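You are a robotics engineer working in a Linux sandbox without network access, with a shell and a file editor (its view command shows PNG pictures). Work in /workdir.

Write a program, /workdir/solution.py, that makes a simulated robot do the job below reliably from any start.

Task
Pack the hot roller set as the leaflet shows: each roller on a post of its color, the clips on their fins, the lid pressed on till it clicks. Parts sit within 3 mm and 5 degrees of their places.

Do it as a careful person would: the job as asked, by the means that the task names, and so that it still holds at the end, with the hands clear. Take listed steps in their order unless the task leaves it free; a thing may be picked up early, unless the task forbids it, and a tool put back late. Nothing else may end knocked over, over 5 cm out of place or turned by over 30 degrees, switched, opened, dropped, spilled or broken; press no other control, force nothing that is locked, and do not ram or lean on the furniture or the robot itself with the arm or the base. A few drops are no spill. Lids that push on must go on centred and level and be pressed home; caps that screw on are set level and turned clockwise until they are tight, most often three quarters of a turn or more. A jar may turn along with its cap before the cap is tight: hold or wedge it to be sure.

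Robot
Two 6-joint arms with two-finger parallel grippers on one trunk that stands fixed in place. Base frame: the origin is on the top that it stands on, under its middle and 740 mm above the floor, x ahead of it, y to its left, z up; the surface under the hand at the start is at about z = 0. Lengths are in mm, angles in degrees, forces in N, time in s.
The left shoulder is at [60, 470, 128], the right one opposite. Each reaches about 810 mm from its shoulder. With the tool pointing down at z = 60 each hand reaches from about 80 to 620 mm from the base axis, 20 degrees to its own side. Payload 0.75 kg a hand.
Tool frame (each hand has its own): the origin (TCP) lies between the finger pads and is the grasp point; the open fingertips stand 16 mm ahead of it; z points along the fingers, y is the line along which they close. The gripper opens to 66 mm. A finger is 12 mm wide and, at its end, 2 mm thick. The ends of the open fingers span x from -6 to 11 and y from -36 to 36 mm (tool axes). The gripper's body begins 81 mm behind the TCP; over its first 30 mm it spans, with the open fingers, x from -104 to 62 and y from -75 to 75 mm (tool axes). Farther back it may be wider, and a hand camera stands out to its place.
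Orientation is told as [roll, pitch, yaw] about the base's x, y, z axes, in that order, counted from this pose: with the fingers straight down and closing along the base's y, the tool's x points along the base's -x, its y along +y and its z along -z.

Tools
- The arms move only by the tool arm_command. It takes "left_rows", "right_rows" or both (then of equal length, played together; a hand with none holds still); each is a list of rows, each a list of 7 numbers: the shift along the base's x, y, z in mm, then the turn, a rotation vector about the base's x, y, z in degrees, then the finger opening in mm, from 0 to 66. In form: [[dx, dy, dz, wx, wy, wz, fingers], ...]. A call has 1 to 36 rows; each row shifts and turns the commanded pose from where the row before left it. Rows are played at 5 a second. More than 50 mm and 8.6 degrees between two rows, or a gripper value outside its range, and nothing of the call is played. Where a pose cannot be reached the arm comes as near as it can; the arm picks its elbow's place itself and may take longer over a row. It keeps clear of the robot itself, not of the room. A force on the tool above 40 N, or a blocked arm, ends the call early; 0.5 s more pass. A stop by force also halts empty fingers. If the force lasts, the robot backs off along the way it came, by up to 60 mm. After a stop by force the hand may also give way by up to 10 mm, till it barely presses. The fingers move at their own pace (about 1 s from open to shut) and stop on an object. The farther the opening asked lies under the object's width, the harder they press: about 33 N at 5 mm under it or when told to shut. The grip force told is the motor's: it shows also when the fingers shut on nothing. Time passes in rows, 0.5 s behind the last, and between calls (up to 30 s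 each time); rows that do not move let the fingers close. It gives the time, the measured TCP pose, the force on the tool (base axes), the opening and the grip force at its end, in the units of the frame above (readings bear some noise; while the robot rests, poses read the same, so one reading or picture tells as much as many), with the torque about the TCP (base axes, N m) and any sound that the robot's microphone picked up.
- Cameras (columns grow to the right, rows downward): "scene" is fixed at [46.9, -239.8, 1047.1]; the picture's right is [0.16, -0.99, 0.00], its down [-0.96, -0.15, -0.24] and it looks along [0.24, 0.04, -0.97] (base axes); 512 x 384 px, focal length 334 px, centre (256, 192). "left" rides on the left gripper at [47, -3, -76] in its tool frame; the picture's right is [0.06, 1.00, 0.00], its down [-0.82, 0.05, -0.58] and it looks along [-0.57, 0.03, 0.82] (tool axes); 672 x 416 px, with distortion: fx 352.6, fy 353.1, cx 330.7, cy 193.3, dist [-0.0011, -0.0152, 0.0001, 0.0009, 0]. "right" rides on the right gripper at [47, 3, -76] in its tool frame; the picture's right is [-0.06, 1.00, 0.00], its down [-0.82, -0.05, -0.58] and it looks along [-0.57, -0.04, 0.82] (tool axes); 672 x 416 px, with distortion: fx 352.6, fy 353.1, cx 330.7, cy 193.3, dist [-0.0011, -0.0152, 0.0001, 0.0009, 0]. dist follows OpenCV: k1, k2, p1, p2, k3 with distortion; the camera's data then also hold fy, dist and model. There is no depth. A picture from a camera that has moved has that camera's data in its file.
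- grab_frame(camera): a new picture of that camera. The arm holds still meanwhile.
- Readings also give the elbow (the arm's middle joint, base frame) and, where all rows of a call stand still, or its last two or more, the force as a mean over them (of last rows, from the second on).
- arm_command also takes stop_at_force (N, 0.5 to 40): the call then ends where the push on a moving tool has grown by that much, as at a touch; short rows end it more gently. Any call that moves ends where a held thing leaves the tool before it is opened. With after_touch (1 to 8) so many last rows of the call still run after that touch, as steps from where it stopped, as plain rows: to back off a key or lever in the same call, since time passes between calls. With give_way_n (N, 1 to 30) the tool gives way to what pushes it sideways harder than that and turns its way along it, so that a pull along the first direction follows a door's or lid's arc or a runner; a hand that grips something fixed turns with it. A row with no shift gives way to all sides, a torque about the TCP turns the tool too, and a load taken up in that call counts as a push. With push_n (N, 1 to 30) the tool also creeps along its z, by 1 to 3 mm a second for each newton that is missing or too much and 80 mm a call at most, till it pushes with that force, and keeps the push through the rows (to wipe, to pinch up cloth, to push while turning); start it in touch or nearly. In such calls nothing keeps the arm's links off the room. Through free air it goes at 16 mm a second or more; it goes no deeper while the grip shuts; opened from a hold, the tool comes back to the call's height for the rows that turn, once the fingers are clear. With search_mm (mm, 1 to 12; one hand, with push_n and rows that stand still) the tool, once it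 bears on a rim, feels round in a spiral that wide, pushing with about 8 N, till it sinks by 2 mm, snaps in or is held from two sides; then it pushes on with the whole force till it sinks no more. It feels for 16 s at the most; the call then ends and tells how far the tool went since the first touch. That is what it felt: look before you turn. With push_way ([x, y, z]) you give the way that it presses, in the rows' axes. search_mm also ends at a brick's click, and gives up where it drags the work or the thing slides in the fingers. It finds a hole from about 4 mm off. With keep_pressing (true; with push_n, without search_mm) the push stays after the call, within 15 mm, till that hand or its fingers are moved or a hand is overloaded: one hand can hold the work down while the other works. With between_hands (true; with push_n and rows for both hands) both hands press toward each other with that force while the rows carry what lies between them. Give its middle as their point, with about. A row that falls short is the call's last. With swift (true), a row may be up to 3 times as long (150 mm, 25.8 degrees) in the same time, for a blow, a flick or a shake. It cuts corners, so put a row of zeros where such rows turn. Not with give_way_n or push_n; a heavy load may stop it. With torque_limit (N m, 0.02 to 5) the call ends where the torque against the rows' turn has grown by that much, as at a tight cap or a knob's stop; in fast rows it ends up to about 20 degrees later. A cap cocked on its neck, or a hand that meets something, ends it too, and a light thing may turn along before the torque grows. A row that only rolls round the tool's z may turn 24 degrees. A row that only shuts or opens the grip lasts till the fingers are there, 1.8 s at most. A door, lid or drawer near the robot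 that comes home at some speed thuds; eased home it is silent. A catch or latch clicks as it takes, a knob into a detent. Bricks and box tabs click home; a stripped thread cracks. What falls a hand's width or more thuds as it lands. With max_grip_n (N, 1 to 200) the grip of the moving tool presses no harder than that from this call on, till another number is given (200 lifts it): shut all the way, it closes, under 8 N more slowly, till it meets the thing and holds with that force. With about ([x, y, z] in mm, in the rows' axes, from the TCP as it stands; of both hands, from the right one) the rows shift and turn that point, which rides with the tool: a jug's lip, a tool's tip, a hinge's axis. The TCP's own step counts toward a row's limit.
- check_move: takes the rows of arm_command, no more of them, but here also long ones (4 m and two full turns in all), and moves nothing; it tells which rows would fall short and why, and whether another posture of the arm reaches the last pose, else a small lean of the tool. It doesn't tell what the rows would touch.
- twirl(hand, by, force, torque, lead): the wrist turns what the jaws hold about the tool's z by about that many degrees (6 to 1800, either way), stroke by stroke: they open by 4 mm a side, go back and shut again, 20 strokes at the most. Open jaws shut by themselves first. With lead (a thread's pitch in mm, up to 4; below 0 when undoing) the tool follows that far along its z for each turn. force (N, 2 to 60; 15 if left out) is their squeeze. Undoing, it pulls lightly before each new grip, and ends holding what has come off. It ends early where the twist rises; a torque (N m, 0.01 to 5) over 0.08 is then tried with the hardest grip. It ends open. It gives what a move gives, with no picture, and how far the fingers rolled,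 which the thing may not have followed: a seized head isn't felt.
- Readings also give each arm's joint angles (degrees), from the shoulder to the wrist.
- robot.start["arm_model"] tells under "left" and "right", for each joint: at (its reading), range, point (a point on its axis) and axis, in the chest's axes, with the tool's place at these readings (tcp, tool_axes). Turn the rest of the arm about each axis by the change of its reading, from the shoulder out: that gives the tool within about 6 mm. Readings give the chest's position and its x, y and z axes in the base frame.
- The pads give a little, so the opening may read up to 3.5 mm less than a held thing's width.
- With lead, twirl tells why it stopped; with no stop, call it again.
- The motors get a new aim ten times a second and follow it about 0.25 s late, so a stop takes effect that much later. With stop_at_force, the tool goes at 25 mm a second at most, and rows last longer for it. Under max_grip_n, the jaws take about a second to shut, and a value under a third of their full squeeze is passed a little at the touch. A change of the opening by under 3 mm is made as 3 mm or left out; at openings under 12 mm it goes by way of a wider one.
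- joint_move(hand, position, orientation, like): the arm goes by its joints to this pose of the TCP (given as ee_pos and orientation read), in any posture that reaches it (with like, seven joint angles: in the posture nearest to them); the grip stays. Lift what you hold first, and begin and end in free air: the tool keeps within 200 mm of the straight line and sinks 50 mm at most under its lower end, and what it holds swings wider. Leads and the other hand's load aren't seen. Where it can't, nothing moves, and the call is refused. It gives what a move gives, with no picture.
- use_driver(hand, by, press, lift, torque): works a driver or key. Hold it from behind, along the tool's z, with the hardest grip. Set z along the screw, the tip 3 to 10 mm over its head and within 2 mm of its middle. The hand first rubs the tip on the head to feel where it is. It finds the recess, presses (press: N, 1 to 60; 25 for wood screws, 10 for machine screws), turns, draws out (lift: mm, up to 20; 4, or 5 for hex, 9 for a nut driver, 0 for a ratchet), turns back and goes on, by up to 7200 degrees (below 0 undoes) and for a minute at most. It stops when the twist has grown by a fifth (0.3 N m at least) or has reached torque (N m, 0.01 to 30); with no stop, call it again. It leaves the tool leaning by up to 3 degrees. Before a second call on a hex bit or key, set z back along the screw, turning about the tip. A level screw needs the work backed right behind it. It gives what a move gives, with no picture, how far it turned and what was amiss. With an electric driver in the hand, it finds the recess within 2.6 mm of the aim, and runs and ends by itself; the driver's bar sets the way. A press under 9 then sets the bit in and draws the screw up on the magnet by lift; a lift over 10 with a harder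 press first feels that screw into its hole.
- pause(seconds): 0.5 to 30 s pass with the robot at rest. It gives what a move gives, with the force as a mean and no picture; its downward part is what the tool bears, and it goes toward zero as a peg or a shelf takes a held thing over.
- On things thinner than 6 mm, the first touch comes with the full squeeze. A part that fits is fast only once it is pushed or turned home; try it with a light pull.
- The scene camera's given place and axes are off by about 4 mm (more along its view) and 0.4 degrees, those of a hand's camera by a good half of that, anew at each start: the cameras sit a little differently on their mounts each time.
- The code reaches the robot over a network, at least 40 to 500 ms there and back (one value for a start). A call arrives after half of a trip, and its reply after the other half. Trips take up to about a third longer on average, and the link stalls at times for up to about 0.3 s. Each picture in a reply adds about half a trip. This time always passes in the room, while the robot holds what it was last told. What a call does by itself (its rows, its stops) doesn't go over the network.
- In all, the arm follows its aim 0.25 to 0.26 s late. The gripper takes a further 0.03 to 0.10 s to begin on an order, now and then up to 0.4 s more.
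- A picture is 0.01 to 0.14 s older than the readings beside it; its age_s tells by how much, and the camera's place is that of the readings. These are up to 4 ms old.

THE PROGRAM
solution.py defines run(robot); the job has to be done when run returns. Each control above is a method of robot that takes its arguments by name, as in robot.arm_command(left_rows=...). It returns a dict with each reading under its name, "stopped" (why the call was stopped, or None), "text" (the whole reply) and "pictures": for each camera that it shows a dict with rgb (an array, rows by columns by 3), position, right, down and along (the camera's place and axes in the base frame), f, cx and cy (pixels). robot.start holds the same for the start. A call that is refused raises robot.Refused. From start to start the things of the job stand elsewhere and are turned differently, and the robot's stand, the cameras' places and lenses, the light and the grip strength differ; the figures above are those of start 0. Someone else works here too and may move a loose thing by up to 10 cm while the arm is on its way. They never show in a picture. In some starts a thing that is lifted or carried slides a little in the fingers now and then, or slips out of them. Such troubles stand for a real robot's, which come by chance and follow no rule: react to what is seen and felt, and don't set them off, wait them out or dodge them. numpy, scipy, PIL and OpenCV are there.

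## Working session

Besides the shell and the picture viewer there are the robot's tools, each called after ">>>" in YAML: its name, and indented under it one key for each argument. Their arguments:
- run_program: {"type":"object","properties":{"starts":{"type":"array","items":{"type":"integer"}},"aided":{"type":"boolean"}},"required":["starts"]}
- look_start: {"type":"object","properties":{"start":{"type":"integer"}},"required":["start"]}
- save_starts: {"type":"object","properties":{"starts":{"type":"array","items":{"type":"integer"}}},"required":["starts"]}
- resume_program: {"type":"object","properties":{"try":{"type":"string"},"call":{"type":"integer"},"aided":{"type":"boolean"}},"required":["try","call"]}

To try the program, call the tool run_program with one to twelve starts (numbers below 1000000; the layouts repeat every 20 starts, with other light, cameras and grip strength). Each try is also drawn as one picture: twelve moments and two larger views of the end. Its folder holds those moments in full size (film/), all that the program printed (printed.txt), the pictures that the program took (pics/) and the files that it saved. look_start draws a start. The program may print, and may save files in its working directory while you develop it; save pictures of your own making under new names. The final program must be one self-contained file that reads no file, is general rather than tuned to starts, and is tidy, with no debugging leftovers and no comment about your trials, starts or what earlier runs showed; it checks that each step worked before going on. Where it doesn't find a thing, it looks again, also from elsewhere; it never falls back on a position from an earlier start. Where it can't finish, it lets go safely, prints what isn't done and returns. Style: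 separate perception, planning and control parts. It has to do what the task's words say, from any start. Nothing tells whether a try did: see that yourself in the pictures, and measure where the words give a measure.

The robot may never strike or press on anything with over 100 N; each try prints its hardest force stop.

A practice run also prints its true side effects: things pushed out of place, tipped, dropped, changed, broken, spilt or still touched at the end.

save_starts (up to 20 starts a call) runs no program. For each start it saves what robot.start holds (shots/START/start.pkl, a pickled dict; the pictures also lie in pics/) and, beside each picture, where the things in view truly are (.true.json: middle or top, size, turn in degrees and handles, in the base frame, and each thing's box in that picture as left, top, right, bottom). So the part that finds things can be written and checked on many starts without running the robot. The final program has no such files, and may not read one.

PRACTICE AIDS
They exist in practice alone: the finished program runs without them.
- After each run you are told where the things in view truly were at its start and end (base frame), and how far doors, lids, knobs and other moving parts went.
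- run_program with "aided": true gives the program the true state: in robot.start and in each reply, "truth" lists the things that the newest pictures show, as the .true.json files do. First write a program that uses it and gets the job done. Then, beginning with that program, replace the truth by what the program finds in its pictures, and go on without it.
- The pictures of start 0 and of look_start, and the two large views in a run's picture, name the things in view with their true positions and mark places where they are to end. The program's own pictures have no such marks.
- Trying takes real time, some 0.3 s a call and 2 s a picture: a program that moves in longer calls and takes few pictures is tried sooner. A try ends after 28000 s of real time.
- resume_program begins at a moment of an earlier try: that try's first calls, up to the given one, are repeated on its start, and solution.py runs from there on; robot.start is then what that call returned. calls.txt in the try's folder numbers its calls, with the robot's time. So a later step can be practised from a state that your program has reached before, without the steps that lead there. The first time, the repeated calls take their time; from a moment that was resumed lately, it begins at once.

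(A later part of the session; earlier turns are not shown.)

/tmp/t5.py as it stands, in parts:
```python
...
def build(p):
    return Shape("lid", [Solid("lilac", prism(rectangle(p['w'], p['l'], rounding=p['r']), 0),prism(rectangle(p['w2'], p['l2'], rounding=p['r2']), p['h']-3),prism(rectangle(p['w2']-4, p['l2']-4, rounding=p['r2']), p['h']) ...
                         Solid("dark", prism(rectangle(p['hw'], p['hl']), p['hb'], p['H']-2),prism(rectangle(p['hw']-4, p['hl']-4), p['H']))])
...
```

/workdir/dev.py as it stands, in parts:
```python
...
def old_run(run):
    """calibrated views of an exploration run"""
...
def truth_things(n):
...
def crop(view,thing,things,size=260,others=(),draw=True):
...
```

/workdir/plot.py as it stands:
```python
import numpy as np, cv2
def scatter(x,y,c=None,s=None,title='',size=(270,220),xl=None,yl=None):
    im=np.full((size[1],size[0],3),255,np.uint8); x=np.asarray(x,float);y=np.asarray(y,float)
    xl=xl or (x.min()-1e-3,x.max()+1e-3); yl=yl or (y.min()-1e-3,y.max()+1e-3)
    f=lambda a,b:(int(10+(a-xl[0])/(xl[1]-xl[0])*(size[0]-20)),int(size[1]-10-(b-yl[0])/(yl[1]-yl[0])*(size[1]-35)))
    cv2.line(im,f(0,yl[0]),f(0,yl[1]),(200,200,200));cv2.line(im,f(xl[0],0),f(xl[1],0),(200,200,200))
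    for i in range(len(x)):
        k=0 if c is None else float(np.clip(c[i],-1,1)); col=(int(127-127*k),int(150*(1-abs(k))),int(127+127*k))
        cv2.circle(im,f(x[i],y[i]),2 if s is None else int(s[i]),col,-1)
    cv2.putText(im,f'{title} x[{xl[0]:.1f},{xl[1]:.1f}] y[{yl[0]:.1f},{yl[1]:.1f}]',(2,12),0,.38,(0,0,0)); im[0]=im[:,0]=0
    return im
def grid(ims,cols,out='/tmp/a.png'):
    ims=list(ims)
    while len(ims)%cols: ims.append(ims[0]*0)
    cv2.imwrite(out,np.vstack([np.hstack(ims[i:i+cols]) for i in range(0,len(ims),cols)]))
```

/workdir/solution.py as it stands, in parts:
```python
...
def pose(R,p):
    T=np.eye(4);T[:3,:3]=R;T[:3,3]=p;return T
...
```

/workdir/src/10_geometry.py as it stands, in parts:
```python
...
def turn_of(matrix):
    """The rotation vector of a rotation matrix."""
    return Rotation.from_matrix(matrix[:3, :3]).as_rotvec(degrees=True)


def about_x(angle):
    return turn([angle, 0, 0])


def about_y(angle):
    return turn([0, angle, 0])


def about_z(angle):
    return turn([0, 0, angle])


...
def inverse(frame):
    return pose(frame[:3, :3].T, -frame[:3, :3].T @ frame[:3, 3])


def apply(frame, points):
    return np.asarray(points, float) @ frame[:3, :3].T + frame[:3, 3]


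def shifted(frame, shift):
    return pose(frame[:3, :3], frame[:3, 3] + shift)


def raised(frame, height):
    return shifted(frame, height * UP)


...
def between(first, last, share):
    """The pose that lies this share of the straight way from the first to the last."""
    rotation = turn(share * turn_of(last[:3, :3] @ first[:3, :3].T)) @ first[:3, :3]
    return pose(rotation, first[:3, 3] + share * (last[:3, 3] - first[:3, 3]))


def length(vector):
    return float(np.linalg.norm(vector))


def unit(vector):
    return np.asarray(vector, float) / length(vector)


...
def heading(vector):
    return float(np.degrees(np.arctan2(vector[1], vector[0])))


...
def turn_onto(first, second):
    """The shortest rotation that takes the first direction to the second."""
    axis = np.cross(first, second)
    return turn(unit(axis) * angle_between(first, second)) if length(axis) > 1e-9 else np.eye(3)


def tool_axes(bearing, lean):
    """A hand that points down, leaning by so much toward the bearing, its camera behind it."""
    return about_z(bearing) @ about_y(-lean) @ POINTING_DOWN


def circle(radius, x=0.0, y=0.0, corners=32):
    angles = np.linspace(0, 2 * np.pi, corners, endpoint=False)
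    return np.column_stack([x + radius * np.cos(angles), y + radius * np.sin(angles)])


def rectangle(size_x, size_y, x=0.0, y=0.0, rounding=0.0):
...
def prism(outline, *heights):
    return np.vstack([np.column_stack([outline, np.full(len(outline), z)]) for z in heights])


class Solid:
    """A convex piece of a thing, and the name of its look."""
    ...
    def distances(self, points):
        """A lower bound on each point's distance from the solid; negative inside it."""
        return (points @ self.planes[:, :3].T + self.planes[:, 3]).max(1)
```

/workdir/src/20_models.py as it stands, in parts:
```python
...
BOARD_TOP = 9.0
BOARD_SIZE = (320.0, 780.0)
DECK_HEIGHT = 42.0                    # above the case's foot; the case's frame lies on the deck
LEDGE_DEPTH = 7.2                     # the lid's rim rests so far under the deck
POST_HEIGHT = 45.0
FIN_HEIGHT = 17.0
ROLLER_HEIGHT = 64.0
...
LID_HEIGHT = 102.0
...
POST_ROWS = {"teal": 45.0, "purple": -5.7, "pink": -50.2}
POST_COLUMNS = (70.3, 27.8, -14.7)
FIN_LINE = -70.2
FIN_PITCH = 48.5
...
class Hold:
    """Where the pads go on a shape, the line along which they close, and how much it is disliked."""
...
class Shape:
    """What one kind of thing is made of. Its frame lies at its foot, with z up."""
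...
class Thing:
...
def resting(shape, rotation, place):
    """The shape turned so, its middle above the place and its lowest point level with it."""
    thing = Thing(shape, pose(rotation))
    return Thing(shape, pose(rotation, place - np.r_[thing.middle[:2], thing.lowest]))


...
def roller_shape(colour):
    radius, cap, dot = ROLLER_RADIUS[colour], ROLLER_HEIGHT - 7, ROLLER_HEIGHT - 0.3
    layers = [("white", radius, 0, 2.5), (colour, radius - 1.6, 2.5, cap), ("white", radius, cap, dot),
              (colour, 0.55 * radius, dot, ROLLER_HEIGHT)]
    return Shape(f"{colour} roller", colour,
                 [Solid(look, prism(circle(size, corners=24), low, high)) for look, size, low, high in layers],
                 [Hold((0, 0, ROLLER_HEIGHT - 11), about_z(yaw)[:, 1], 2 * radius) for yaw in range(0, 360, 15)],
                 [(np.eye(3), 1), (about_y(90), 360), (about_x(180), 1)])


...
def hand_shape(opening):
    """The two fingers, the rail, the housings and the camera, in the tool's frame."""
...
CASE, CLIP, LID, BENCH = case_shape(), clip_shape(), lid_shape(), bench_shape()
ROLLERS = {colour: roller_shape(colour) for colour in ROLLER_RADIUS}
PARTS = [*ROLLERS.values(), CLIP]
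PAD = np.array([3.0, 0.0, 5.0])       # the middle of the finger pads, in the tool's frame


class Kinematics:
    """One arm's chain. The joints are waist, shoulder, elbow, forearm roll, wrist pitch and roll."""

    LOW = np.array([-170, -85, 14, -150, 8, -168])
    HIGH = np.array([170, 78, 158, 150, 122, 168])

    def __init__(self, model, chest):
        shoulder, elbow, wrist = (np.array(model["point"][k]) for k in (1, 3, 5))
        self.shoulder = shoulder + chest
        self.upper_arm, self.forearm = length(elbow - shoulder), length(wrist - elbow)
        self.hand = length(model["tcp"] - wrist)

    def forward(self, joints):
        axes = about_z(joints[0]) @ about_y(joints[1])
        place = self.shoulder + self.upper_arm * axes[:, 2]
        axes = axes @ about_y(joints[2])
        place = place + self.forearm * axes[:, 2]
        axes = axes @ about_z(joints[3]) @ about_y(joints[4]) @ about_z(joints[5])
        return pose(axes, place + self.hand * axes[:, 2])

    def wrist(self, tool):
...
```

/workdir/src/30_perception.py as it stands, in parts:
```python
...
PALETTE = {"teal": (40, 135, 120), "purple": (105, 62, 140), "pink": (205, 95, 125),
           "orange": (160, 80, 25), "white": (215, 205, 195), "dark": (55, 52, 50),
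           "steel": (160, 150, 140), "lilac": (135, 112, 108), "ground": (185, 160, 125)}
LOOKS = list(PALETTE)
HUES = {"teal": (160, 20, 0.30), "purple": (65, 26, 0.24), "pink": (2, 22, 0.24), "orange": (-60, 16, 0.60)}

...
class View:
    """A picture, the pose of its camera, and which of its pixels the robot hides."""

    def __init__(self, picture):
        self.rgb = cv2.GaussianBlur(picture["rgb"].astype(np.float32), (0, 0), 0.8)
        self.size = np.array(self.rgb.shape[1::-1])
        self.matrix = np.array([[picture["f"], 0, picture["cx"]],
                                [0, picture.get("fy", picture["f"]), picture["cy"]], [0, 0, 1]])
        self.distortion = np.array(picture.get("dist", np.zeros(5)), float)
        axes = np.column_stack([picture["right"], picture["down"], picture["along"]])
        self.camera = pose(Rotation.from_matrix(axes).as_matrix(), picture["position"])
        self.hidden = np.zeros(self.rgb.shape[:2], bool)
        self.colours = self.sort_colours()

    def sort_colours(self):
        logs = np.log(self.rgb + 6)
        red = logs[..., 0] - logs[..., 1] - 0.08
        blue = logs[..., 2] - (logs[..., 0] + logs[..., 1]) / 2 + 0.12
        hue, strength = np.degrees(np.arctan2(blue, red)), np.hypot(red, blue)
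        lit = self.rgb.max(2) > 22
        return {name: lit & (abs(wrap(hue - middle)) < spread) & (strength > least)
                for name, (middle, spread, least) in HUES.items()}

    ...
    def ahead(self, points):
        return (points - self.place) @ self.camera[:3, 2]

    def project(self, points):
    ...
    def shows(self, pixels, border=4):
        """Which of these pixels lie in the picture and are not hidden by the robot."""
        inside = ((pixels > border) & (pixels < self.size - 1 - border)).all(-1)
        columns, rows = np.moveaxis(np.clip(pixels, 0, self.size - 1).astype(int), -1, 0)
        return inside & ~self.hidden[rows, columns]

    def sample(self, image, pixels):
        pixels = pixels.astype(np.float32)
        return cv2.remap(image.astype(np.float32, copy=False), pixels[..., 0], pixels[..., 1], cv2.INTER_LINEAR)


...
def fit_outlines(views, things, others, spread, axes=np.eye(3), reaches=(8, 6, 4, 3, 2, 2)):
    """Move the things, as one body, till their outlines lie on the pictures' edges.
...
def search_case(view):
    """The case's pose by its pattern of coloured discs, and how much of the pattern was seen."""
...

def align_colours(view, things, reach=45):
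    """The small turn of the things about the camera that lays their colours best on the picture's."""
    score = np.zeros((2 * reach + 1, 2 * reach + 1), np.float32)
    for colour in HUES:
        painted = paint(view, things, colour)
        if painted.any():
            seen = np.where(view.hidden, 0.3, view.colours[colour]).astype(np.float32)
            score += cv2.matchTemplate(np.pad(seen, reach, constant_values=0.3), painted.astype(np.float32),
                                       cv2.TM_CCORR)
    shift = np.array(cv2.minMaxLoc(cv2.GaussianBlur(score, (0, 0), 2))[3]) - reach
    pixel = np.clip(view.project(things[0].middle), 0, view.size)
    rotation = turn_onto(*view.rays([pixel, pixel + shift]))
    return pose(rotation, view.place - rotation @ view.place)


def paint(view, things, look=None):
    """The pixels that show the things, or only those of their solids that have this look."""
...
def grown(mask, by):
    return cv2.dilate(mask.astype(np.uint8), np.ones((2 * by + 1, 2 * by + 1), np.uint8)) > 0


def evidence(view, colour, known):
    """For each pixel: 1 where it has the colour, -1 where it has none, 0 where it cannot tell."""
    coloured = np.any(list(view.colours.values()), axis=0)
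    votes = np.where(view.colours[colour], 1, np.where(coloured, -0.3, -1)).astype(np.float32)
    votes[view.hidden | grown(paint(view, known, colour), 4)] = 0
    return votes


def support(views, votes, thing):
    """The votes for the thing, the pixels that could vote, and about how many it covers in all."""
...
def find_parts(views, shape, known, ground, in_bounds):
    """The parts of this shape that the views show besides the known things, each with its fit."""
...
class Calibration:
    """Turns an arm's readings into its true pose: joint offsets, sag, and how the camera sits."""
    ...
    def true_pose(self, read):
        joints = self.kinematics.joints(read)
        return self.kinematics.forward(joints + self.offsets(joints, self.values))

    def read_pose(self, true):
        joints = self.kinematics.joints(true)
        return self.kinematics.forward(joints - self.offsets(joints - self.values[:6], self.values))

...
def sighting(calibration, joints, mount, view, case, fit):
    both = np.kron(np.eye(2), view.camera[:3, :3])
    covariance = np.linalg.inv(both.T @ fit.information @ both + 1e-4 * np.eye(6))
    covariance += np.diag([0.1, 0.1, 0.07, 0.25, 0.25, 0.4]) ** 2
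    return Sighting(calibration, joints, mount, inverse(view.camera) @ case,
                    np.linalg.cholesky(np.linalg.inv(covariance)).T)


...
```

View /tmp/a.png

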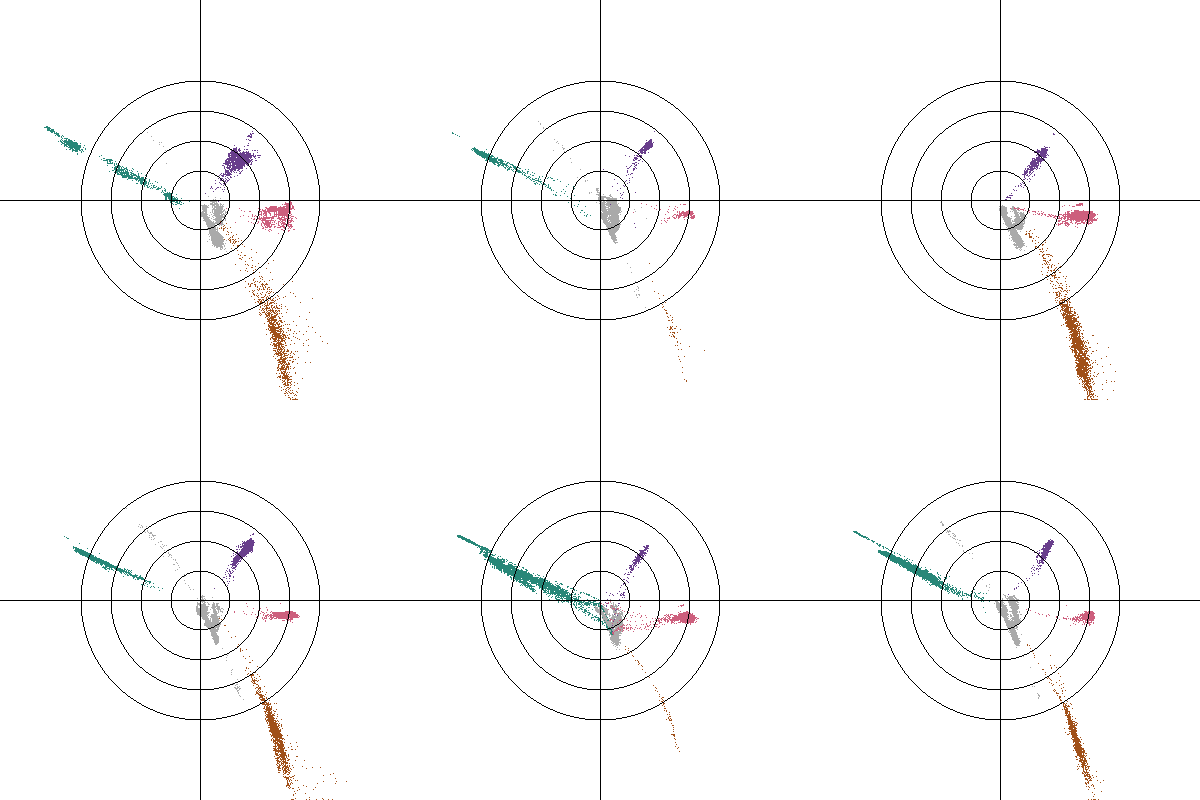

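```bash
cd /workdir && python3 - <<'E'
s=open('/workdir/src/30_perception.py').read()
s=s.replace('''HUES = {"teal": (160, 20, 0.30), "purple": (65, 26, 0.24), "pink": (2, 22, 0.24), "orange": (-60, 16, 0.60)}''',
'''HUES = {"teal": (165, 26, 0.14), "purple": (54, 26, 0.17), "pink": (-5, 21, 0.27), "orange": (-60, 16, 0.58)}''')
s=s.replace('''    def __init__(self, picture):
        self.rgb = cv2.GaussianBlur(picture["rgb"].astype(np.float32), (0, 0), 0.8)
''','''    def __init__(self, picture, balance=(1, 1, 1)):
        self.rgb = cv2.GaussianBlur(picture["rgb"] * np.array(balance, np.float32), (0, 0), 0.8)
''')
s=s.replace('''        logs = np.log(self.rgb + 6)
        red = logs[..., 0] - logs[..., 1] - 0.08
        blue = logs[..., 2] - (logs[..., 0] + logs[..., 1]) / 2 + 0.12
''','''        logs = np.log(self.rgb / np.array(PALETTE["white"], np.float32) + 0.03)
        red, blue = logs[..., 0] - logs[..., 1], logs[..., 2] - (logs[..., 0] + logs[..., 1]) / 2
''')
s=s.replace('''    votes[view.hidden | grown(paint(view, known, colour), 4)] = 0
''','''    in_front = [thing for thing in known if thing.shape is not CASE]
    votes[view.hidden | grown(paint(view, known, colour), 4) | paint(view, in_front, "white")] = 0
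''')
s=s.replace('''def align_colours(''','''def white_balance(view, case):
    """The gains that give the case's deck its proper white."""
    deck = ~grown(~paint(view, [case], "white") | view.hidden, 4)
    gains = np.array(PALETTE["white"]) / np.median(view.rgb[deck], axis=0)
    return gains / gains.mean()


def search_lid(view, in_bounds):
    """The poses that the lid may have, by dark bars like its handle; the likeliest first."""
    cell, half = 2.5, 24
    xs, ys = np.arange(20, 660, cell), np.arange(-500, 720, cell)
    level = BOARD_TOP + LID_HEIGHT - 8
    pixels = view.project(np.stack([*np.meshgrid(xs, ys, indexing="ij"), np.full((len(xs), len(ys)), level)], -1))
    shown = view.shows(pixels)
    light = np.log(view.sample(view.rgb.mean(2), pixels) + 10)
    dark = np.where(shown, np.clip(np.median(light[shown]) - light, 0, 0.8), 0.3).astype(np.float32)
    scores, yaws = [], np.arange(0, 180, 6)
    for yaw in yaws:
        bar, rim = (cv2.fillConvexPoly(np.zeros((2 * half + 1, 2 * half + 1), np.float32), np.round(
            (rectangle(*size) @ about_z(yaw)[:2, :2].T / cell + half)[:, ::-1]).astype(np.int32), 1)
            for size in ((14, 68), (50, 108)))
        scores.append(cv2.matchTemplate(dark, bar / bar.sum() - (rim - bar) / (rim - bar).sum(), cv2.TM_CCORR))
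    best, which, poses = np.max(scores, 0), np.argmax(scores, 0), []
    for _ in range(4):
        _, score, _, (column, row) = cv2.minMaxLoc(best)
        place = np.array([xs[row + half], ys[column + half], BOARD_TOP])
        if score > 0.2 and in_bounds(place):
            poses.append(pose(about_z(yaws[which[row, column]]), place))
        cv2.circle(best, (column, row), half, 0, -1)
    return poses


def align_colours(''')
open('/workdir/src/30_perception.py','w').write(s)

s=open('/workdir/src/20_models.py').read()
a=s.index('    LOW = np.array')
s=s[:a]+'''    LOW = np.array([-170, -85, 22, -150, 10, -165])
    HIGH = np.array([170, 78, 156, 150, 120, 165])

    def __init__(self, model, chest):
        shoulder, elbow, wrist = (np.array(model["point"][k]) for k in (1, 3, 5))
        self.shoulder = shoulder + chest
        self.upper_arm, self.forearm = length(elbow - shoulder), length(wrist - elbow)
        self.hand = length(model["tcp"] - wrist)

    def forward(self, joints):
        axes = about_z(joints[0]) @ about_y(joints[1])
        place = self.shoulder + self.upper_arm * axes[:, 2]
        axes = axes @ about_y(joints[2])
        place = place + self.forearm * axes[:, 2]
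        axes = axes @ about_z(joints[3]) @ about_y(joints[4]) @ about_z(joints[5])
        return pose(axes, place + self.hand * axes[:, 2])

    def joints(self, tools):
        """The joints, elbow up, for one pose of the tool or many; out of reach, the arm is stretched."""
        x, y, z, place = np.moveaxis(tools[..., :3, :], -1, 0)
        way, first, second = place - self.hand * z - self.shoulder, self.upper_arm, self.forearm
        elbow = np.arccos(np.clip(((way ** 2).sum(-1) - first ** 2 - second ** 2) / (2 * first * second), -1, 1))
        shoulder = (np.arctan2(np.hypot(way[..., 0], way[..., 1]), way[..., 2])
                    - np.arctan2(second * np.sin(elbow), first + second * np.cos(elbow)))
        waist, pitch = np.arctan2(way[..., 1], way[..., 0]), shoulder + elbow
        side = np.stack([-np.sin(waist), np.cos(waist), np.zeros_like(waist)], -1)
        fore = np.stack([np.sin(pitch) * np.cos(waist), np.sin(pitch) * np.sin(waist), np.cos(pitch)], -1)
        roll = np.arctan2((z * side).sum(-1), (z * np.cross(side, fore)).sum(-1))
        bend = np.arccos(np.clip((z * fore).sum(-1), -1, 1))
        twist = np.arctan2((y * fore).sum(-1), -(x * fore).sum(-1))
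        return np.degrees(np.stack([waist, shoulder, elbow, roll, bend, twist], -1))

    def strain(self, tools):
        """How awkward each pose is for the arm; infinite where it is out of reach."""
        joints = self.joints(tools)
        _, _, elbow, roll, bend, twist = np.moveaxis(joints, -1, 0)
        cost = ((np.maximum(45 - elbow, 0) / 14) ** 2 + (np.maximum(elbow - 135, 0) / 20) ** 2 + (roll / 50) ** 2
                + (np.maximum(30 - bend, 0) / 15) ** 2 + (twist / 90) ** 2)
        return np.where(((self.LOW < joints) & (joints < self.HIGH)).all(-1), cost, np.inf)
'''
s=s.replace('''PARTS = [*ROLLERS.values(), CLIP]
PAD = np.array([3.0, 0.0, 5.0])       # the middle of the finger pads, in the tool's frame
''','''PARTS = [*ROLLERS.values(), CLIP]
ARM_BASE = Shape("base", "dark", [Solid("dark", prism(circle(radius, corners=16), 0, top))
                                  for radius, top in ((102, 15), (80, 85), (60, 170))])


@dataclass(eq=False)
class Slot:
    """A place in the case: what goes there, and how far above it that thing meets its post or fin."""
    name: str
    shape: Shape
    place: tuple
    entry: float


SLOTS = [Slot(f"{colour} roller {k + 1}", ROLLERS[colour], (x, y, 0), POST_HEIGHT)
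         for colour, x in POST_ROWS.items() for k, y in enumerate(POST_COLUMNS)]
SLOTS += [Slot(f"clip {k + 1}", CLIP, (x * FIN_PITCH, FIN_LINE, 0), FIN_HEIGHT) for k, x in enumerate((0, 1, -1))]
LID_SLOT = Slot("lid", LID, (0, 0, -LEDGE_DEPTH), LEDGE_DEPTH)

FULL_OPENING = 66.0
PAD = np.array([3.0, 0.0, 5.0])       # the middle of the finger pads, in the tool's frame
CAMERA = np.array([47.0, 0.0, -76.0])
SIGHT = unit([-0.38, 0.0, 0.92])      # the camera's line of sight just clear of the fingertips
''')
open('/workdir/src/20_models.py','w').write(s)
E
cat > src/40_planning.py <<'E'


# ==================================================================================================
# Planning
# ==================================================================================================

TRAVEL_HEIGHT = 138.0                 # of the lowest point of a hand and its load; clear of all that stands
PLACING_LEAN = 36.0                   # the most that a hand leans while it puts a thing in its place


class Obstacles:
    """What a hand has to keep clear of."""

    def __init__(self, things, bench):
        self.cloud, self.bench = np.vstack([apply(thing.pose, thing.shape.skin) for thing in things]), bench

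    def room(self, tool, opening):
        """How near the hand comes to the things, and how near to the bench."""
        hand = hand_shape(round(opening))
        cloud = apply(inverse(tool), self.cloud)
        cloud = cloud[((hand.points.min(0) - 20 < cloud) & (cloud < hand.points.max(0) + 20)).all(1)]
        nearest = min(solid.distances(cloud).min(initial=20) for solid in hand.solids)
        corners = apply(inverse(self.bench.pose) @ tool, hand.points)
        return nearest, min(corners[:, 2].min(), *(solid.distances(corners).min() for solid in BENCH.solids))


@dataclass
class Transfer:
    """One pick and place."""
    cost: float
    arm: object
    thing: Thing
    grip: np.ndarray                  # the tool's pose in the thing's frame
    width: float
    pick_opening: float
    goal: np.ndarray
    release_opening: float
    slot: Slot = None                 # None where the thing is only set down on its way


def leans(tools):
    return np.degrees(np.arccos(np.clip(-tools[..., 2, 2], -1, 1)))


def grips_on(thing):
    """The tool poses, in the thing's frame, that take it with the jaws about level, and their holds."""
    grips, holds = [], []
    up = thing.pose[2, :3]
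    for hold in thing.shape.holds:
        if abs(up @ hold.across) < (0.2 if thing.shape in ROLLERS.values() else 0.5):
            down = unit(hold.across * (up @ hold.across) - up)
            for lean in range(-45, 61, 5):
                axes = np.column_stack([np.cross(hold.across, down), hold.across, down]) @ about_y(-lean)
                for short in (0, 4):
                    grips.append(pose(axes, hold.point - axes @ (PAD + short * UP)))
                    holds.append(Hold(hold.point, hold.across, hold.width, hold.cost + short / 3))
    return np.array(grips), holds


def plan_transfer(thing, goals, arms, obstacles, most_lean=90.0):
    """The easiest way for one hand to take the thing to one of the goals, or None."""
    grips, holds = grips_on(thing)
    if not holds or not goals:
        return None

    def effort(arm, frames, lowest):
        tools = frames @ grips
        lifted = tools + pose(np.zeros((3, 3)), (TRAVEL_HEIGHT - lowest) * UP) - pose(np.zeros((3, 3)))
        return np.maximum(arm.kinematics.strain(tools), arm.kinematics.strain(lifted)) + (leans(tools) / 30) ** 2

    frames = np.array(goals)[:, None]
    costs = np.array([0.5 * effort(arm, thing.pose, thing.lowest) + [hold.cost for hold in holds]
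                      + effort(arm, frames, Thing(thing.shape, goals[0]).lowest) for arm in arms])
    costs[:, leans(frames @ grips) > most_lean] = np.inf
    rooms = {}

    def tightness(tool, width):
        key = tuple(tool[:3].round(2).ravel() + 0.0)
        if key not in rooms:
            rooms[key] = obstacles.room(tool, width)
        beside, under = rooms[key]
        cost = (max(14 - beside, 0) / 5) ** 2 + (max(6 - under, 0) / 3) ** 2
        return (cost if beside > 3.5 and under > 1.5 else np.inf), width + 2 * float(np.clip(beside / 2, 2.5, 10))

    best = None
    for index in np.argsort(costs, axis=None):
        a, g, k = np.unravel_index(index, costs.shape)
        limit = best.cost if best else np.inf
        if costs[a, g, k] >= limit or (best and len(rooms) > 120):
            break
        pick_cost, pick_opening = tightness(thing.pose @ grips[k], holds[k].width)
        if costs[a, g, k] + pick_cost < limit:
            place_cost, release_opening = tightness(goals[g] @ grips[k], holds[k].width)
            cost = costs[a, g, k] + pick_cost + place_cost
            if cost < limit:
                best = Transfer(cost, arms[a], thing, grips[k], holds[k].width, pick_opening, goals[g], release_opening)
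    return best


def slot_goals(case, slot):
    """The poses in which a thing fills the slot."""
    step = 15 if slot.shape in ROLLERS.values() else 180
    return [case.pose @ pose(about_z(yaw), slot.place) for yaw in range(0, 360, step)]


def free_spots(thing, spots, others, count=3):
    """The spots nearest to the thing that have most room around them."""
    def crowding(spot):
        gap = min(np.linalg.norm((apply(other.pose, other.shape.skin) - spot)[:, :2], axis=1).min() for other in others)
        return np.inf if gap < 42 else max(90 - gap, 0) + 0.05 * length(spot - thing.middle)
    ranked = sorted((crowding(spot), k) for k, spot in enumerate(spots))
    return [spots[k] for cost, k in ranked[:count] if cost < np.inf]


def plan_step(thing, slot, scene, arms):
    """The next transfer that brings the thing nearer to its slot, or None.

    If no hand can take it straight there, it is stood upright where both hands reach it; if that
    cannot be done either, it is laid where there is room to turn it.
    """
    others = [other for other in scene.things() if other is not thing]
    obstacles = Obstacles(others, scene.bench)
    transfer = plan_transfer(thing, slot_goals(scene.case, slot), arms, obstacles, PLACING_LEAN)
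    if transfer:
        transfer.slot = slot
        return transfer
    rests = [rest for rest, _ in thing.shape.rests]
    for penalty, spots, turned in ((10, scene.shared_spots(), rests[:1]), (20, scene.spare_spots(), rests[:1]),
                                   (30, scene.spare_spots(), rests[1:-1])):
        goals = [resting(thing.shape, about_z(yaw) @ rest, spot).pose
                 for spot in free_spots(thing, spots, others) for rest in turned for yaw in range(0, 360, 30)]
        transfer = plan_transfer(thing, goals, arms, obstacles)
        if transfer:
            transfer.cost += penalty
            return transfer
    return None


def lowest_point(tool, load=None):
    lowest = apply(tool, hand_shape(FULL_OPENING).points)[:, 2].min()
    return min(lowest, Thing(load.shape, tool @ load.pose).lowest) if load else lowest


def lifted(tool, load=None, height=TRAVEL_HEIGHT):
    return raised(tool, max(height - lowest_point(tool, load), 0))


def plan_view(arm, point, distance, obstacles, swing=0, lean=10):
    """A tool pose whose camera looks at the point from about so far, or None.

    swing is the wished angle between the line of sight and the line from the shoulder.
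    """
    radial = heading(point - arm.kinematics.shoulder)
    choices = [(s, l) for s in range(-90, 91, 15) for l in range(-30, 56, 5)]
    axes = [tool_axes(radial + s, l) for s, l in choices]
    tools = np.array([lifted(pose(each, point - each @ (CAMERA + distance * SIGHT))) for each in axes])
    costs = 0.5 * arm.kinematics.strain(tools) + [((s - swing) / 20) ** 2 + ((l - lean) / 10) ** 2 for s, l in choices]
    for k in np.argsort(costs):
        if costs[k] < np.inf and min(obstacles.room(tools[k], FULL_OPENING)) > 15:
            return tools[k]
    return None


def plan_close_view(tool, obstacles):
    """The tool backed off from a grasp till its camera sees the thing and its neighbours."""
    view = raised(shifted(tool, -45 * tool[:3, 2]), 30)
    while min(obstacles.room(raised(view, -15), FULL_OPENING)) < 15 and lowest_point(view) < TRAVEL_HEIGHT:
        view = raised(view, 10)
    return view


def plan_path(kinematics, start, goal, load):
    """Poses that lead up from the start, across at a safe height, and down to the goal."""
    first, last = lifted(start, load), lifted(goal, load)
    ends = kinematics.joints(np.array([first, last]))
    hump = min(length(last[:3, 3] - first[:3, 3]) / 12, 25)
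    across = [lifted(kinematics.forward(ends[0] + share * (ends[1] - ends[0])), load,
                     TRAVEL_HEIGHT + hump * np.sin(np.pi * share)) for share in np.linspace(0, 1, 21)[1:-1]]
    return [start, first, *across, last, goal]


def pace(path, shift, spin):
    """Poses along the path, at most so many mm and degrees apart, starting and ending gently."""
    legs = [max(length(b[:3, 3] - a[:3, 3]) / shift, length(turn_of(b[:3, :3] @ a[:3, :3].T)) / spin, 1e-6)
            for a, b in zip(path, path[1:])]
    ends, count = np.r_[0, np.cumsum(legs)], 1
    while True:
        steps = np.minimum(1, 0.4 * np.minimum(np.arange(count) + 1, 0.8 * (count - np.arange(count))))
        if steps.sum() >= ends[-1]:
            break
        count += 1
    marks = np.interp(np.cumsum(steps) * ends[-1] / steps.sum(), ends, np.arange(len(path)))
    return [between(path[k], path[k + 1], mark - k) for mark in marks for k in [min(int(mark), len(path) - 2)]]
E
cat > src/50_control.py <<'E'


# ==================================================================================================
# Control
# ==================================================================================================

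class Setback(Exception):
    """A step that did not work, and can be tried anew."""


class Arm:
    """One arm. Poses given to it and told by it are true ones, by its calibration."""

    def __init__(self, robot, side):
        self.robot, self.side = robot, side
        self.kinematics = Kinematics(robot.start["arm_model"][side], np.array(robot.start["chest position"]))
        self.calibration, self.balance = Calibration(self.kinematics), np.ones(3)
        self.note(robot.start)
        self.mount = inverse(self.read) @ View(robot.start["pictures"][side]).camera
        self.command, self.opening = self.read, FULL_OPENING
        self.load = None              # the thing held, posed in the tool's frame

    def note(self, reply):
        axes = Rotation.from_euler("xyz", reply[f"{self.side}_orientation"], degrees=True).as_matrix()
        self.read = pose(axes @ POINTING_DOWN, reply[f"{self.side}_ee_pos"])
        self.width = reply[f"{self.side}_width"]

    @property
    def tool(self):
        return self.calibration.true_pose(self.read)

    @property
    def carried(self):
        return Thing(self.load.shape, self.tool @ self.load.pose)

    def look(self):
        view = View(self.robot.grab_frame(camera=self.side)["pictures"][self.side], self.balance)
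        self.read = view.camera @ inverse(self.mount)
        view.camera = self.calibration.camera(self.kinematics.joints(self.read), self.mount)
        view.hidden = grown(paint(view, [Thing(hand_shape(round(self.width)), self.tool)]), 6)
        return view

    def send(self, commands, **options):
        """Play one row for each commanded pose. Gives the last reply."""
        for start in range(0, len(commands), 36):
            rows = []
            for command in commands[start:start + 36]:
                step = np.r_[command[:3, 3] - self.command[:3, 3], turn_of(command[:3, :3] @ self.command[:3, :3].T)]
                rows.append([*step.round(4).tolist(), float(self.opening)])
                self.command = command
            reply = self.robot.arm_command(**{f"{self.side}_rows": rows}, **options)
            self.note(reply)
            if reply["stopped"] or options or length(self.command[:3, 3] - self.read[:3, 3]) > 45:
                self.command = self.read
            if reply["stopped"]:
                break
        return reply

    def follow(self, path, shift, spin, opening=None):
        self.opening = self.opening if opening is None else min(opening, FULL_OPENING)
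        stopped = self.send(pace(path, shift, spin))["stopped"]
        if stopped:
            raise Setback(f"the {self.side} arm was stopped: {stopped}")

    def travel(self, goal, opening=None):
        """Go there over the top of everything."""
        path = plan_path(self.kinematics, self.calibration.true_pose(self.command), goal, self.load)
        self.follow([self.calibration.read_pose(each) for each in path], 44, 7.8, opening)

    def go(self, *goals, opening=None, shift=35):
        """Go through these poses in straight lines."""
        self.follow([self.command, *(self.calibration.read_pose(goal) for goal in goals)], shift, 7, opening)

    def close_in(self, goal, opening=None, shift=20):
        """Move by what is missing to the goal, which makes up for the joints' sag and friction."""
        wanted = self.calibration.read_pose(goal)
        command = pose(wanted[:3, :3] @ self.read[:3, :3].T @ self.command[:3, :3],
                       wanted[:3, 3] - self.read[:3, 3] + self.command[:3, 3])
        self.follow([self.command, command], shift, 5, opening)

    def grip(self, opening):
        self.opening = opening
        self.send([self.command] * 2)

    def press(self, force, seconds=1.0, **options):
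        """Push straight down with this force. Gives the reply."""
        return self.send([self.command] * int(5 * seconds), push_n=force, push_way=[0, 0, -1], **options)
E
cat > src/60_job.py <<'E'


# ==================================================================================================
# The job
# ==================================================================================================

class Scene:
    """What is known of the things on the bench."""

    def __init__(self, arms, case):
        self.case, self.lid = Thing(CASE, case), None
        self.bench = Thing(BENCH, pose(place=[*case[:2, 3], 0]))
        self.bases = [Thing(ARM_BASE, pose(place=[*arm.kinematics.shoulder[:2], 0])) for arm in arms]
        self.loose, self.filled = [], []

    def seated(self, slot):
        return Thing(slot.shape, self.case.pose @ pose(place=slot.place))

    def packed(self):
        """The case and what is in it."""
        return [self.case] + [self.seated(slot) for slot in self.filled]

    def things(self):
        return self.packed() + self.loose + self.bases + ([self.lid] if self.lid else [])

    def obstacles(self):
        return Obstacles(self.things(), self.bench)

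    def ground(self, place):
        return BOARD_TOP * (abs(place - self.bench.pose[:3, 3])[:2] < np.array(BOARD_SIZE) / 2).all()

    def in_bounds(self, place):
        x, y, _ = place - self.bench.pose[:3, 3]
        return -350 < x < (185 if abs(y) < 280 else 240) and abs(y) < 560

    def spots(self, xs, ys):
        places = [self.bench.pose[:3, 3] + [x, y, 0] for x in xs for y in ys]
        return [place + self.ground(place) * UP for place in places]

    def shared_spots(self):
        """Places in front of the case that both hands reach."""
        return self.spots((-130, -195), np.arange(-100, 101, 25) - self.bench.pose[1, 3])

    def spare_spots(self):
        return self.spots((-110, -50, 10, 70), range(-330, -150, 40))

    def update(self, views):
        """Note the loose parts that the views show, and forget those that are gone."""
        for shape in PARTS:
            old = [thing for thing in self.loose if thing.shape is shape]
            rest = [thing for thing in self.loose if thing.shape is not shape]
            found = find_parts(views, shape, self.packed() + rest, self.ground, self.in_bounds)
            new = [thing for thing, _ in sorted(found, key=lambda each: -each[1])]
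            votes = [evidence(view, shape.colour, self.packed() + rest + new) for view in views]
            for thing in old:
                score, voters, whole = support(views, votes, thing)
                replaced = any(length(thing.middle - other.middle) < 25 for other in new)
                if not replaced and not (voters > 0.4 * whole and score < -0.4 * voters):
                    new.append(thing)
            self.loose = rest + new

    def refine(self, thing, views):
        """Fit a loose thing's pose to its outlines."""
        others = [other for other in self.packed() + self.loose if other is not thing]
        tilt = 8 if thing.shape is CLIP else 1
        fit = fit_outlines(views, [thing], others, (tilt, tilt, 10, 5, 5, 4))
        thing.pose = fit.motion @ thing.pose
        return fit


class Job:
    def __init__(self, robot):
        self.left, self.right = self.arms = Arm(robot, "left"), Arm(robot, "right")
        self.scene, self.active = None, None

    def park(self, arm):
        arm.travel(pose(tool_axes(0, 0), [*arm.kinematics.shoulder[:2] + [240, 0], 260]), FULL_OPENING)

    def use(self, arm):
        """Give the bench to this arm."""
        if arm is not self.active:
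            self.park(self.left if arm is self.right else self.right)
            self.active = arm

    def look_at(self, arm, point, distance, swing=0, lean=10):
        obstacles = self.scene.obstacles()
        tool = plan_view(arm, point, distance, obstacles, swing, lean)
        if tool is None:
            raise Setback(f"the {arm.side} hand cannot look there")
        self.use(arm)
        arm.travel(tool, FULL_OPENING)
        return arm.look()

    def find_case(self):
        for arm, y in ((self.left, 60), (self.right, -60), (self.left, 220), (self.right, -220)):
            self.scene = Scene(self.arms, pose(place=[360, y, BOARD_TOP + DECK_HEIGHT]))
            case, share = search_case(self.look_at(arm, self.scene.case.middle, 380))
            if share > 0.25:
                self.scene = Scene(self.arms, case)
                return
        raise Setback("the case is nowhere to be seen")

    def calibrate(self):
        """Look at the case from several postures of each arm, to learn how their readings are off."""
        sightings = []
        for arm, way in ((self.left, -1), (self.right, 1)):
            for swing, lean, distance in ((-40, 15, 290), (0, 0, 230), (35, 25, 260), (0, 35, 230), (25, 5, 220)):
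                view = self.look_at(arm, self.scene.case.middle + 20 * UP, distance, way * swing, lean)
                case = Thing(CASE, align_colours(view, [self.scene.case], 70) @ self.scene.case.pose)
                fit = fit_outlines([view], [case], [], (4, 4, 4, 20, 20, 20), reaches=(10, 8, 6, 4, 3, 2, 2))
                if fit.share > 0.6 and fit.edges > 250:
                    case.pose = fit.motion @ case.pose
                    arm.balance = arm.balance * white_balance(view, case)
                    sightings.append(sighting(arm.calibration, arm.kinematics.joints(arm.read), arm.mount,
                                              view, case.pose, fit))
        case, misfits = calibrate(sightings, self.scene.case.pose)
        self.scene = Scene(self.arms, case)

    def survey(self):
        middle = self.scene.bench.pose[:3, 3]
        for x, y, swing in ((-150, -60, 0), (20, -200, -20), (20, -340, 0), (-150, -250, 0)):
            self.scene.update([self.look_at(self.right, middle + [x, y, 30], 380, swing, 0)])

    def choose(self, slot):
        """The easiest next step toward filling the slot."""
        if not any(thing.shape is slot.shape for thing in self.scene.loose):
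            self.survey()
        plans = [plan_step(thing, slot, self.scene, self.arms) for thing in self.scene.loose if thing.shape is slot.shape]
        if not any(plans):
            raise Setback(f"no {slot.shape.name} is within reach")
        return min(filter(None, plans), key=lambda plan: plan.cost)

    def inspect(self, plan, slot):
        """Look at the thing from afar and from close by, and plan again by what is seen."""
        arm, scene = plan.arm, self.scene
        views = [self.look_at(arm, plan.thing.middle, 240)]
        for close in (False, True):
            if close:
                arm.travel(plan_close_view(plan.thing.pose @ plan.grip, scene.obstacles()))
                views.append(arm.look())
            scene.update(views)
            near = [thing for thing in scene.loose if thing.shape is slot.shape
                    and length(thing.middle - plan.thing.middle) < (20 if close else 60)]
            if not near:
                raise Setback(f"the {slot.shape.name} is no longer where it was")
            thing = min(near, key=lambda thing: length(thing.middle - plan.thing.middle))
            scene.refine(thing, views)
            plan = plan_step(thing, slot, scene, [arm])
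            if not plan:
                raise Setback(f"the {slot.shape.name} cannot be taken as it lies")
        return plan

    def pick(self, plan):
        arm, thing = plan.arm, plan.thing
        tool = thing.pose @ plan.grip
        around = [other.highest for other in self.scene.loose if length(other.middle - thing.middle) < 70]
        above = lifted(tool, None, max(around + [thing.highest]) + 10)
        arm.go(raised(above, 30), raised(above, 15), opening=plan.pick_opening)
        arm.close_in(above)
        arm.close_in(raised(tool, 8))
        arm.close_in(tool)
        arm.grip(0)
        if abs(arm.width - plan.width + 1) > 5:
            raise Setback(f"the fingers missed the {thing.shape.name}")
        arm.load = Thing(thing.shape, inverse(arm.tool) @ thing.pose)
        arm.load.pose = centred(arm.load.pose, plan.grip)
        if thing in self.scene.loose:
            self.scene.loose.remove(thing)

    def measure_load(self, arm, view):
        held = arm.carried
        fit = fit_outlines([view], [held], self.scene.packed(), (1.5, 6, 1.5, 4, 1.5, 4), arm.tool[:3, :3],
                           (20, 14, 10, 6, 4, 3, 2))
        if fit.share < 0.4:
            raise Setback(f"the {held.shape.name} is no longer in the hand")
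        arm.load.pose = inverse(arm.tool) @ fit.motion @ held.pose

    def measure_case(self, view, extra=()):
        fit = fit_outlines([view], self.scene.packed(), list(extra), (0.1, 0.1, 0.7, 3, 3, 0.7))
        return fit.motion

    def insert(self, plan):
        arm, slot = plan.arm, plan.slot
        hover = lifted(plan.goal @ plan.grip, arm.load)
        sight = hover[:3, :3] @ unit([-0.27, 0, 0.96])
        camera = apply(hover, CAMERA)
        aim = camera + sight * (plan.goal[2, 3] - camera[2]) / sight[2]
        arm.travel(raised(shifted(hover, plan.goal[:3, 3] - aim), 10))
        view = arm.look()
        self.measure_load(arm, view)
        goal = self.measure_case(view, [arm.carried]) @ plan.goal

        def tool_at(height):
            return raised(goal, height) @ inverse(arm.load.pose)

        top = TRAVEL_HEIGHT - goal[2, 3]
        arm.go(tool_at(top + 10), tool_at(top - 5))
        arm.close_in(tool_at(ROLLER_HEIGHT + 5))
        arm.close_in(tool_at(slot.entry + 12))
        self.measure_load(arm, arm.look())
        for height in (9, 6, 4):
            arm.close_in(tool_at(slot.entry + height))
            if length((arm.carried.pose - goal)[:2, 3]) < 0.6:
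                break
        arm.close_in(tool_at(slot.entry - 12), shift=8)
        if arm.carried.pose[2, 3] - goal[2, 3] > slot.entry - 6:
            arm.press(12, search_mm=5)
        arm.close_in(tool_at(0), shift=12)
        arm.look()
        self.release(arm, plan.release_opening)
        self.scene.filled.append(slot)
        self.look_at(arm, goal[:3, 3] + 30 * UP, 200)

    def release(self, arm, opening):
        arm.grip(opening)
        arm.load = None
        arm.close_in(lifted(arm.tool, None, min(lowest_point(arm.tool) + 70, TRAVEL_HEIGHT + 15)))

    def set_down(self, plan):
        arm = plan.arm
        arm.travel(lifted(plan.goal @ plan.grip, arm.load))
        self.measure_load(arm, arm.look())
        for height in (60, 25, 8, -1):
            arm.close_in(raised(plan.goal, height) @ inverse(arm.load.pose))
        self.scene.loose.append(arm.carried)
        self.release(arm, plan.release_opening)

    def fill(self, slot):
        for _ in range(5):
            try:
                plan = self.inspect(self.choose(slot), slot)
                self.pick(plan)
                if plan.slot:
                    return self.insert(plan)
                self.set_down(plan)
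            except Setback as setback:
                print(f"{slot.name}: {setback}")
                self.release(self.active, min(self.active.width + 14, FULL_OPENING))

    def do(self):
        self.find_case()
        self.calibrate()
        self.survey()
        for slot in SLOTS:
            self.fill(slot)


def centred(held, grip):
    """The pose that a thing takes in the tool's frame once the jaws have squared and centred it."""
    point = apply(grip, PAD)
    squared = pose(turn_onto(held[:3, :3] @ grip[:3, 1], [0, 1, 0]) @ held[:3, :3])
    return shifted(squared, apply(held, point) * [1, 0, 1] - apply(squared, point))


def run(robot):
    Job(robot).do()
E
cat > hook.py <<'E'


# ---- development hook (not part of the final program) ----
import pickle, time, traceback


class Recorder:
    def __init__(self, robot):
        self.robot, self.start, self.log, self.Refused, self.t = robot, robot.start, [], robot.Refused, 0.0

    def __getattr__(self, name):
        def call(**args):
            try:
                reply = getattr(self.robot, name)(**args)
            except self.robot.Refused as e:
                self.log.append((name, args, {"refused": str(e)}))
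                raise
            kept = dict(reply)
            kept["pictures"] = {c: dict(p, rgb=cv2.imencode(".png", p["rgb"])[1]) for c, p in reply.get("pictures", {}).items()}
            self.log.append((name, args, kept))
            self.t = reply.get("time", self.t)
            return reply
        return call


_run = run


def run(robot):
    rec = Recorder(robot)
    try:
        DEV(rec) if "DEV" in globals() else _run(rec)
    except Exception:
        print(traceback.format_exc()[-700:])
    finally:
        pickle.dump((robot.start, rec.log), open("log.pkl", "wb"))
        print("calls", len(rec.log), "t", rec.t, "cpu", round(time.process_time()))
E
cat > build.sh <<'E'
#!/bin/sh
# build.sh [extra files]: development build;  build.sh final: the final program
cd /workdir
if [ "$1" = final ]; then cat src/[1-6]*.py > solution.py; else cat src/[1-6]*.py hook.py "$@" > solution.py; fi
python3 -c "import solution" && wc -l solution.py
E
chmod +x build.sh
cat > /tmp/t8.py <<'E'
import time
exec(open('/workdir/dev.py').read())
class R: pass
for n in(0,5,8,18):
    r=R(); r.start=pickle.load(open(f'/workdir/shots/{n}/start.pkl','rb'))
    j=Job(r); y0={0:-30,5:20,8:120,18:-30}[n]
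    j.scene=sc=Scene(j.arms,pose(place=[358,y0,51]))
    T=truth_things(n); sc.loose=[t for t in T if t.shape is not LID]; sc.lid=([t for t in T if t.shape is LID]+[None])[0]
    for t in sc.loose:
        if t.t['tilt']>45: t.pose=resting(t.shape,about_y(-90),np.r_[t.middle[:2],0]).pose
    print(n,len(sc.loose))
    for slot in SLOTS:
        if not any(t.shape is slot.shape for t in sc.loose): continue
        for k in range(4):
            t0=time.time(); p=j.choose(slot); tl=p.thing.pose@p.grip; tg=p.goal@p.grip
            print(f'  {slot.name:16}{p.arm.side:6}{p.thing.middle.round()} cost {p.cost:.1f} lean {leans(tl):.0f}->{leans(tg):.0f} bear {heading(-tl[:3,0]):.0f}->{heading(-tg[:3,0]):.0f} w {p.width} {p.pick_opening:.0f} {p.release_opening:.0f} z {apply(p.grip,PAD)[2]:.0f}',('' if p.slot else p.goal[:3,3].round()),f'{time.time()-t0:.1f}s')
            if p.slot: sc.loose.remove(p.thing); sc.filled.append(slot); break
            p.thing.pose=p.goal
E
python3 /tmp/t8.py
```

```text
0 12
  teal roller 1   right [ 386. -261.   41.] cost 2.5 lean 30->30 bear 27->60 w 34.0 54 44 z 53  0.3s
  teal roller 2   right [ 302. -202.   41.] cost 1.6 lean 20->20 bear 51->60 w 34.0 54 44 z 53  0.2s
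  teal roller 3   right [ 475. -216.   41.] cost 1.1 lean 15->15 bear 5->60 w 34.0 49 44 z 53  0.1s
  purple roller 1 right [ 517. -307.   42.] cost 2.3 lean 25->25 bear 25->60 w 28.0 48 37 z 53  0.3s
  purple roller 2 right [ 423. -199.   41.] cost 1.9 lean 20->20 bear 42->60 w 28.0 43 37 z 53  0.3s
  purple roller 3 right [ 305. -374.   42.] cost 1.6 lean 10->10 bear 15->90 w 28.0 48 36 z 53  0.2s
  pink roller 1   right [ 358. -181.   41.] cost 2.5 lean 20->20 bear 48->45 w 22.0 42 29 z 53  0.6s
  pink roller 2   right [ 354. -372.   42.] cost 2.0 lean 10->10 bear 11->45 w 22.0 42 29 z 53  0.4sTraceback (most recent call last):
  File "/tmp/t8.py", line 15, in <module>
    t0=time.time(); p=j.choose(slot); tl=p.thing.pose@p.grip; tg=p.goal@p.grip
                      ~~~~~~~~^^^^^^
  File "/workdir/src/60_job.py", line 130, in choose
    raise Setback(f"no {slot.shape.name} is within reach")
Setback: no pink roller is within reach
```

```bash
cd /workdir && cat > /tmp/t9.py <<'E'
exec(open('/workdir/dev.py').read())
import io,contextlib
ims=[]
for run in('006_start0','005_start3'):
  with contextlib.redirect_stdout(io.StringIO()): V,case,st,cal=old_run(run)
  for v in V:
    for y in(470,-470):
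        t=Thing(ARM_BASE,pose(place=[60,y,0])); uv=v.project(t.corners)
        if v.ahead(t.middle[None])[0]>100 and v.shows(uv).mean()>.55: ims.append((v.shows(uv).mean(),crop(v,t,[t],390)))
ims.sort(key=lambda a:-a[0]); print(len(ims)); grid([i for _,i in ims[:4]],4)
E
python3 /tmp/t9.py
```

```text
2
```

View /tmp/a.png

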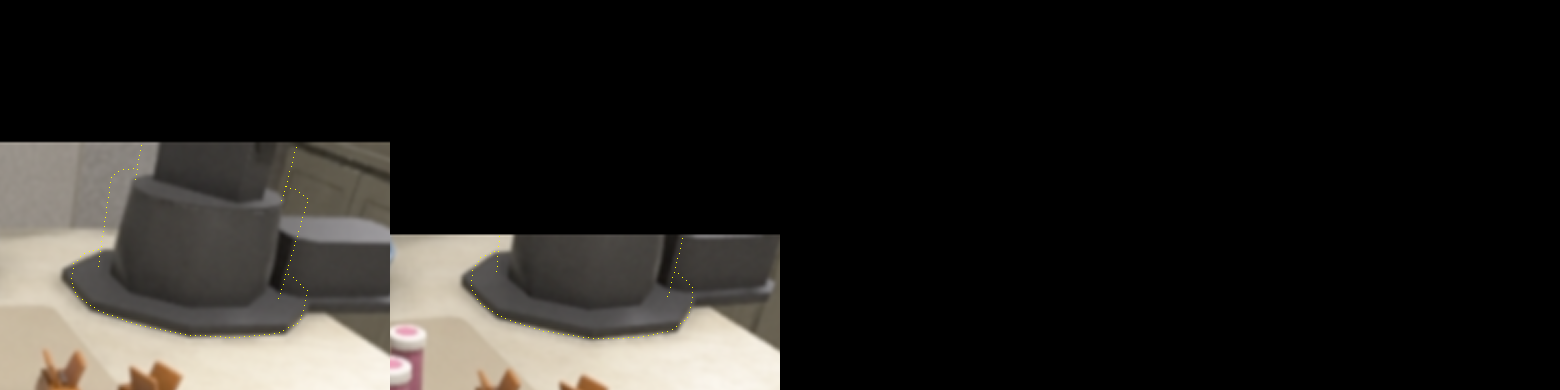

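```bash
cd /workdir && python3 - <<'E'
s=open('/workdir/src/20_models.py').read()
s=s.replace('((102, 15), (80, 85), (60, 170))','((106, 12), (72, 84), (56, 170))')
s=s.replace('''    return Shape(f"{colour} roller", colour,
                 [Solid(look, prism(circle(size, corners=24), low, high)) for look, size, low, high in layers],
                 [Hold((0, 0, ROLLER_HEIGHT - 11), about_z(yaw)[:, 1], 2 * radius) for yaw in range(0, 360, 15)],
                 [(np.eye(3), 1), (about_y(90), 360), (about_x(180), 1)])
''','''    solids = [Solid(look, prism(circle(size, corners=24), low, high)) for look, size, low, high in layers]
    holds = [Hold((0, 0, ROLLER_HEIGHT - 11), about_z(yaw)[:, 1], 2 * radius) for yaw in range(0, 360, 15)]
    holds += [Hold((0, 0, z), np.array([0, side, 0]), 2 * radius, 3) for z in (32, 12) for side in (-1, 1)]
    return Shape(f"{colour} roller", colour, solids, holds, [(np.eye(3), 1), (about_y(90), 360), (about_x(180), 1)])
''')
open('/workdir/src/20_models.py','w').write(s)
E
python3 /tmp/t8.py | cut -c1-150 | awk 'NR>9'
```

```text
Traceback (most recent call last):
  File "/tmp/t8.py", line 15, in <module>
    t0=time.time(); p=j.choose(slot); tl=p.thing.pose@p.grip; tg=p.goal@p.grip
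                      ~~~~~~~~^^^^^^
  File "/workdir/src/60_job.py", line 130, in choose
    raise Setback(f"no {slot.shape.name} is within reach")
Setback: no pink roller is within reach
```

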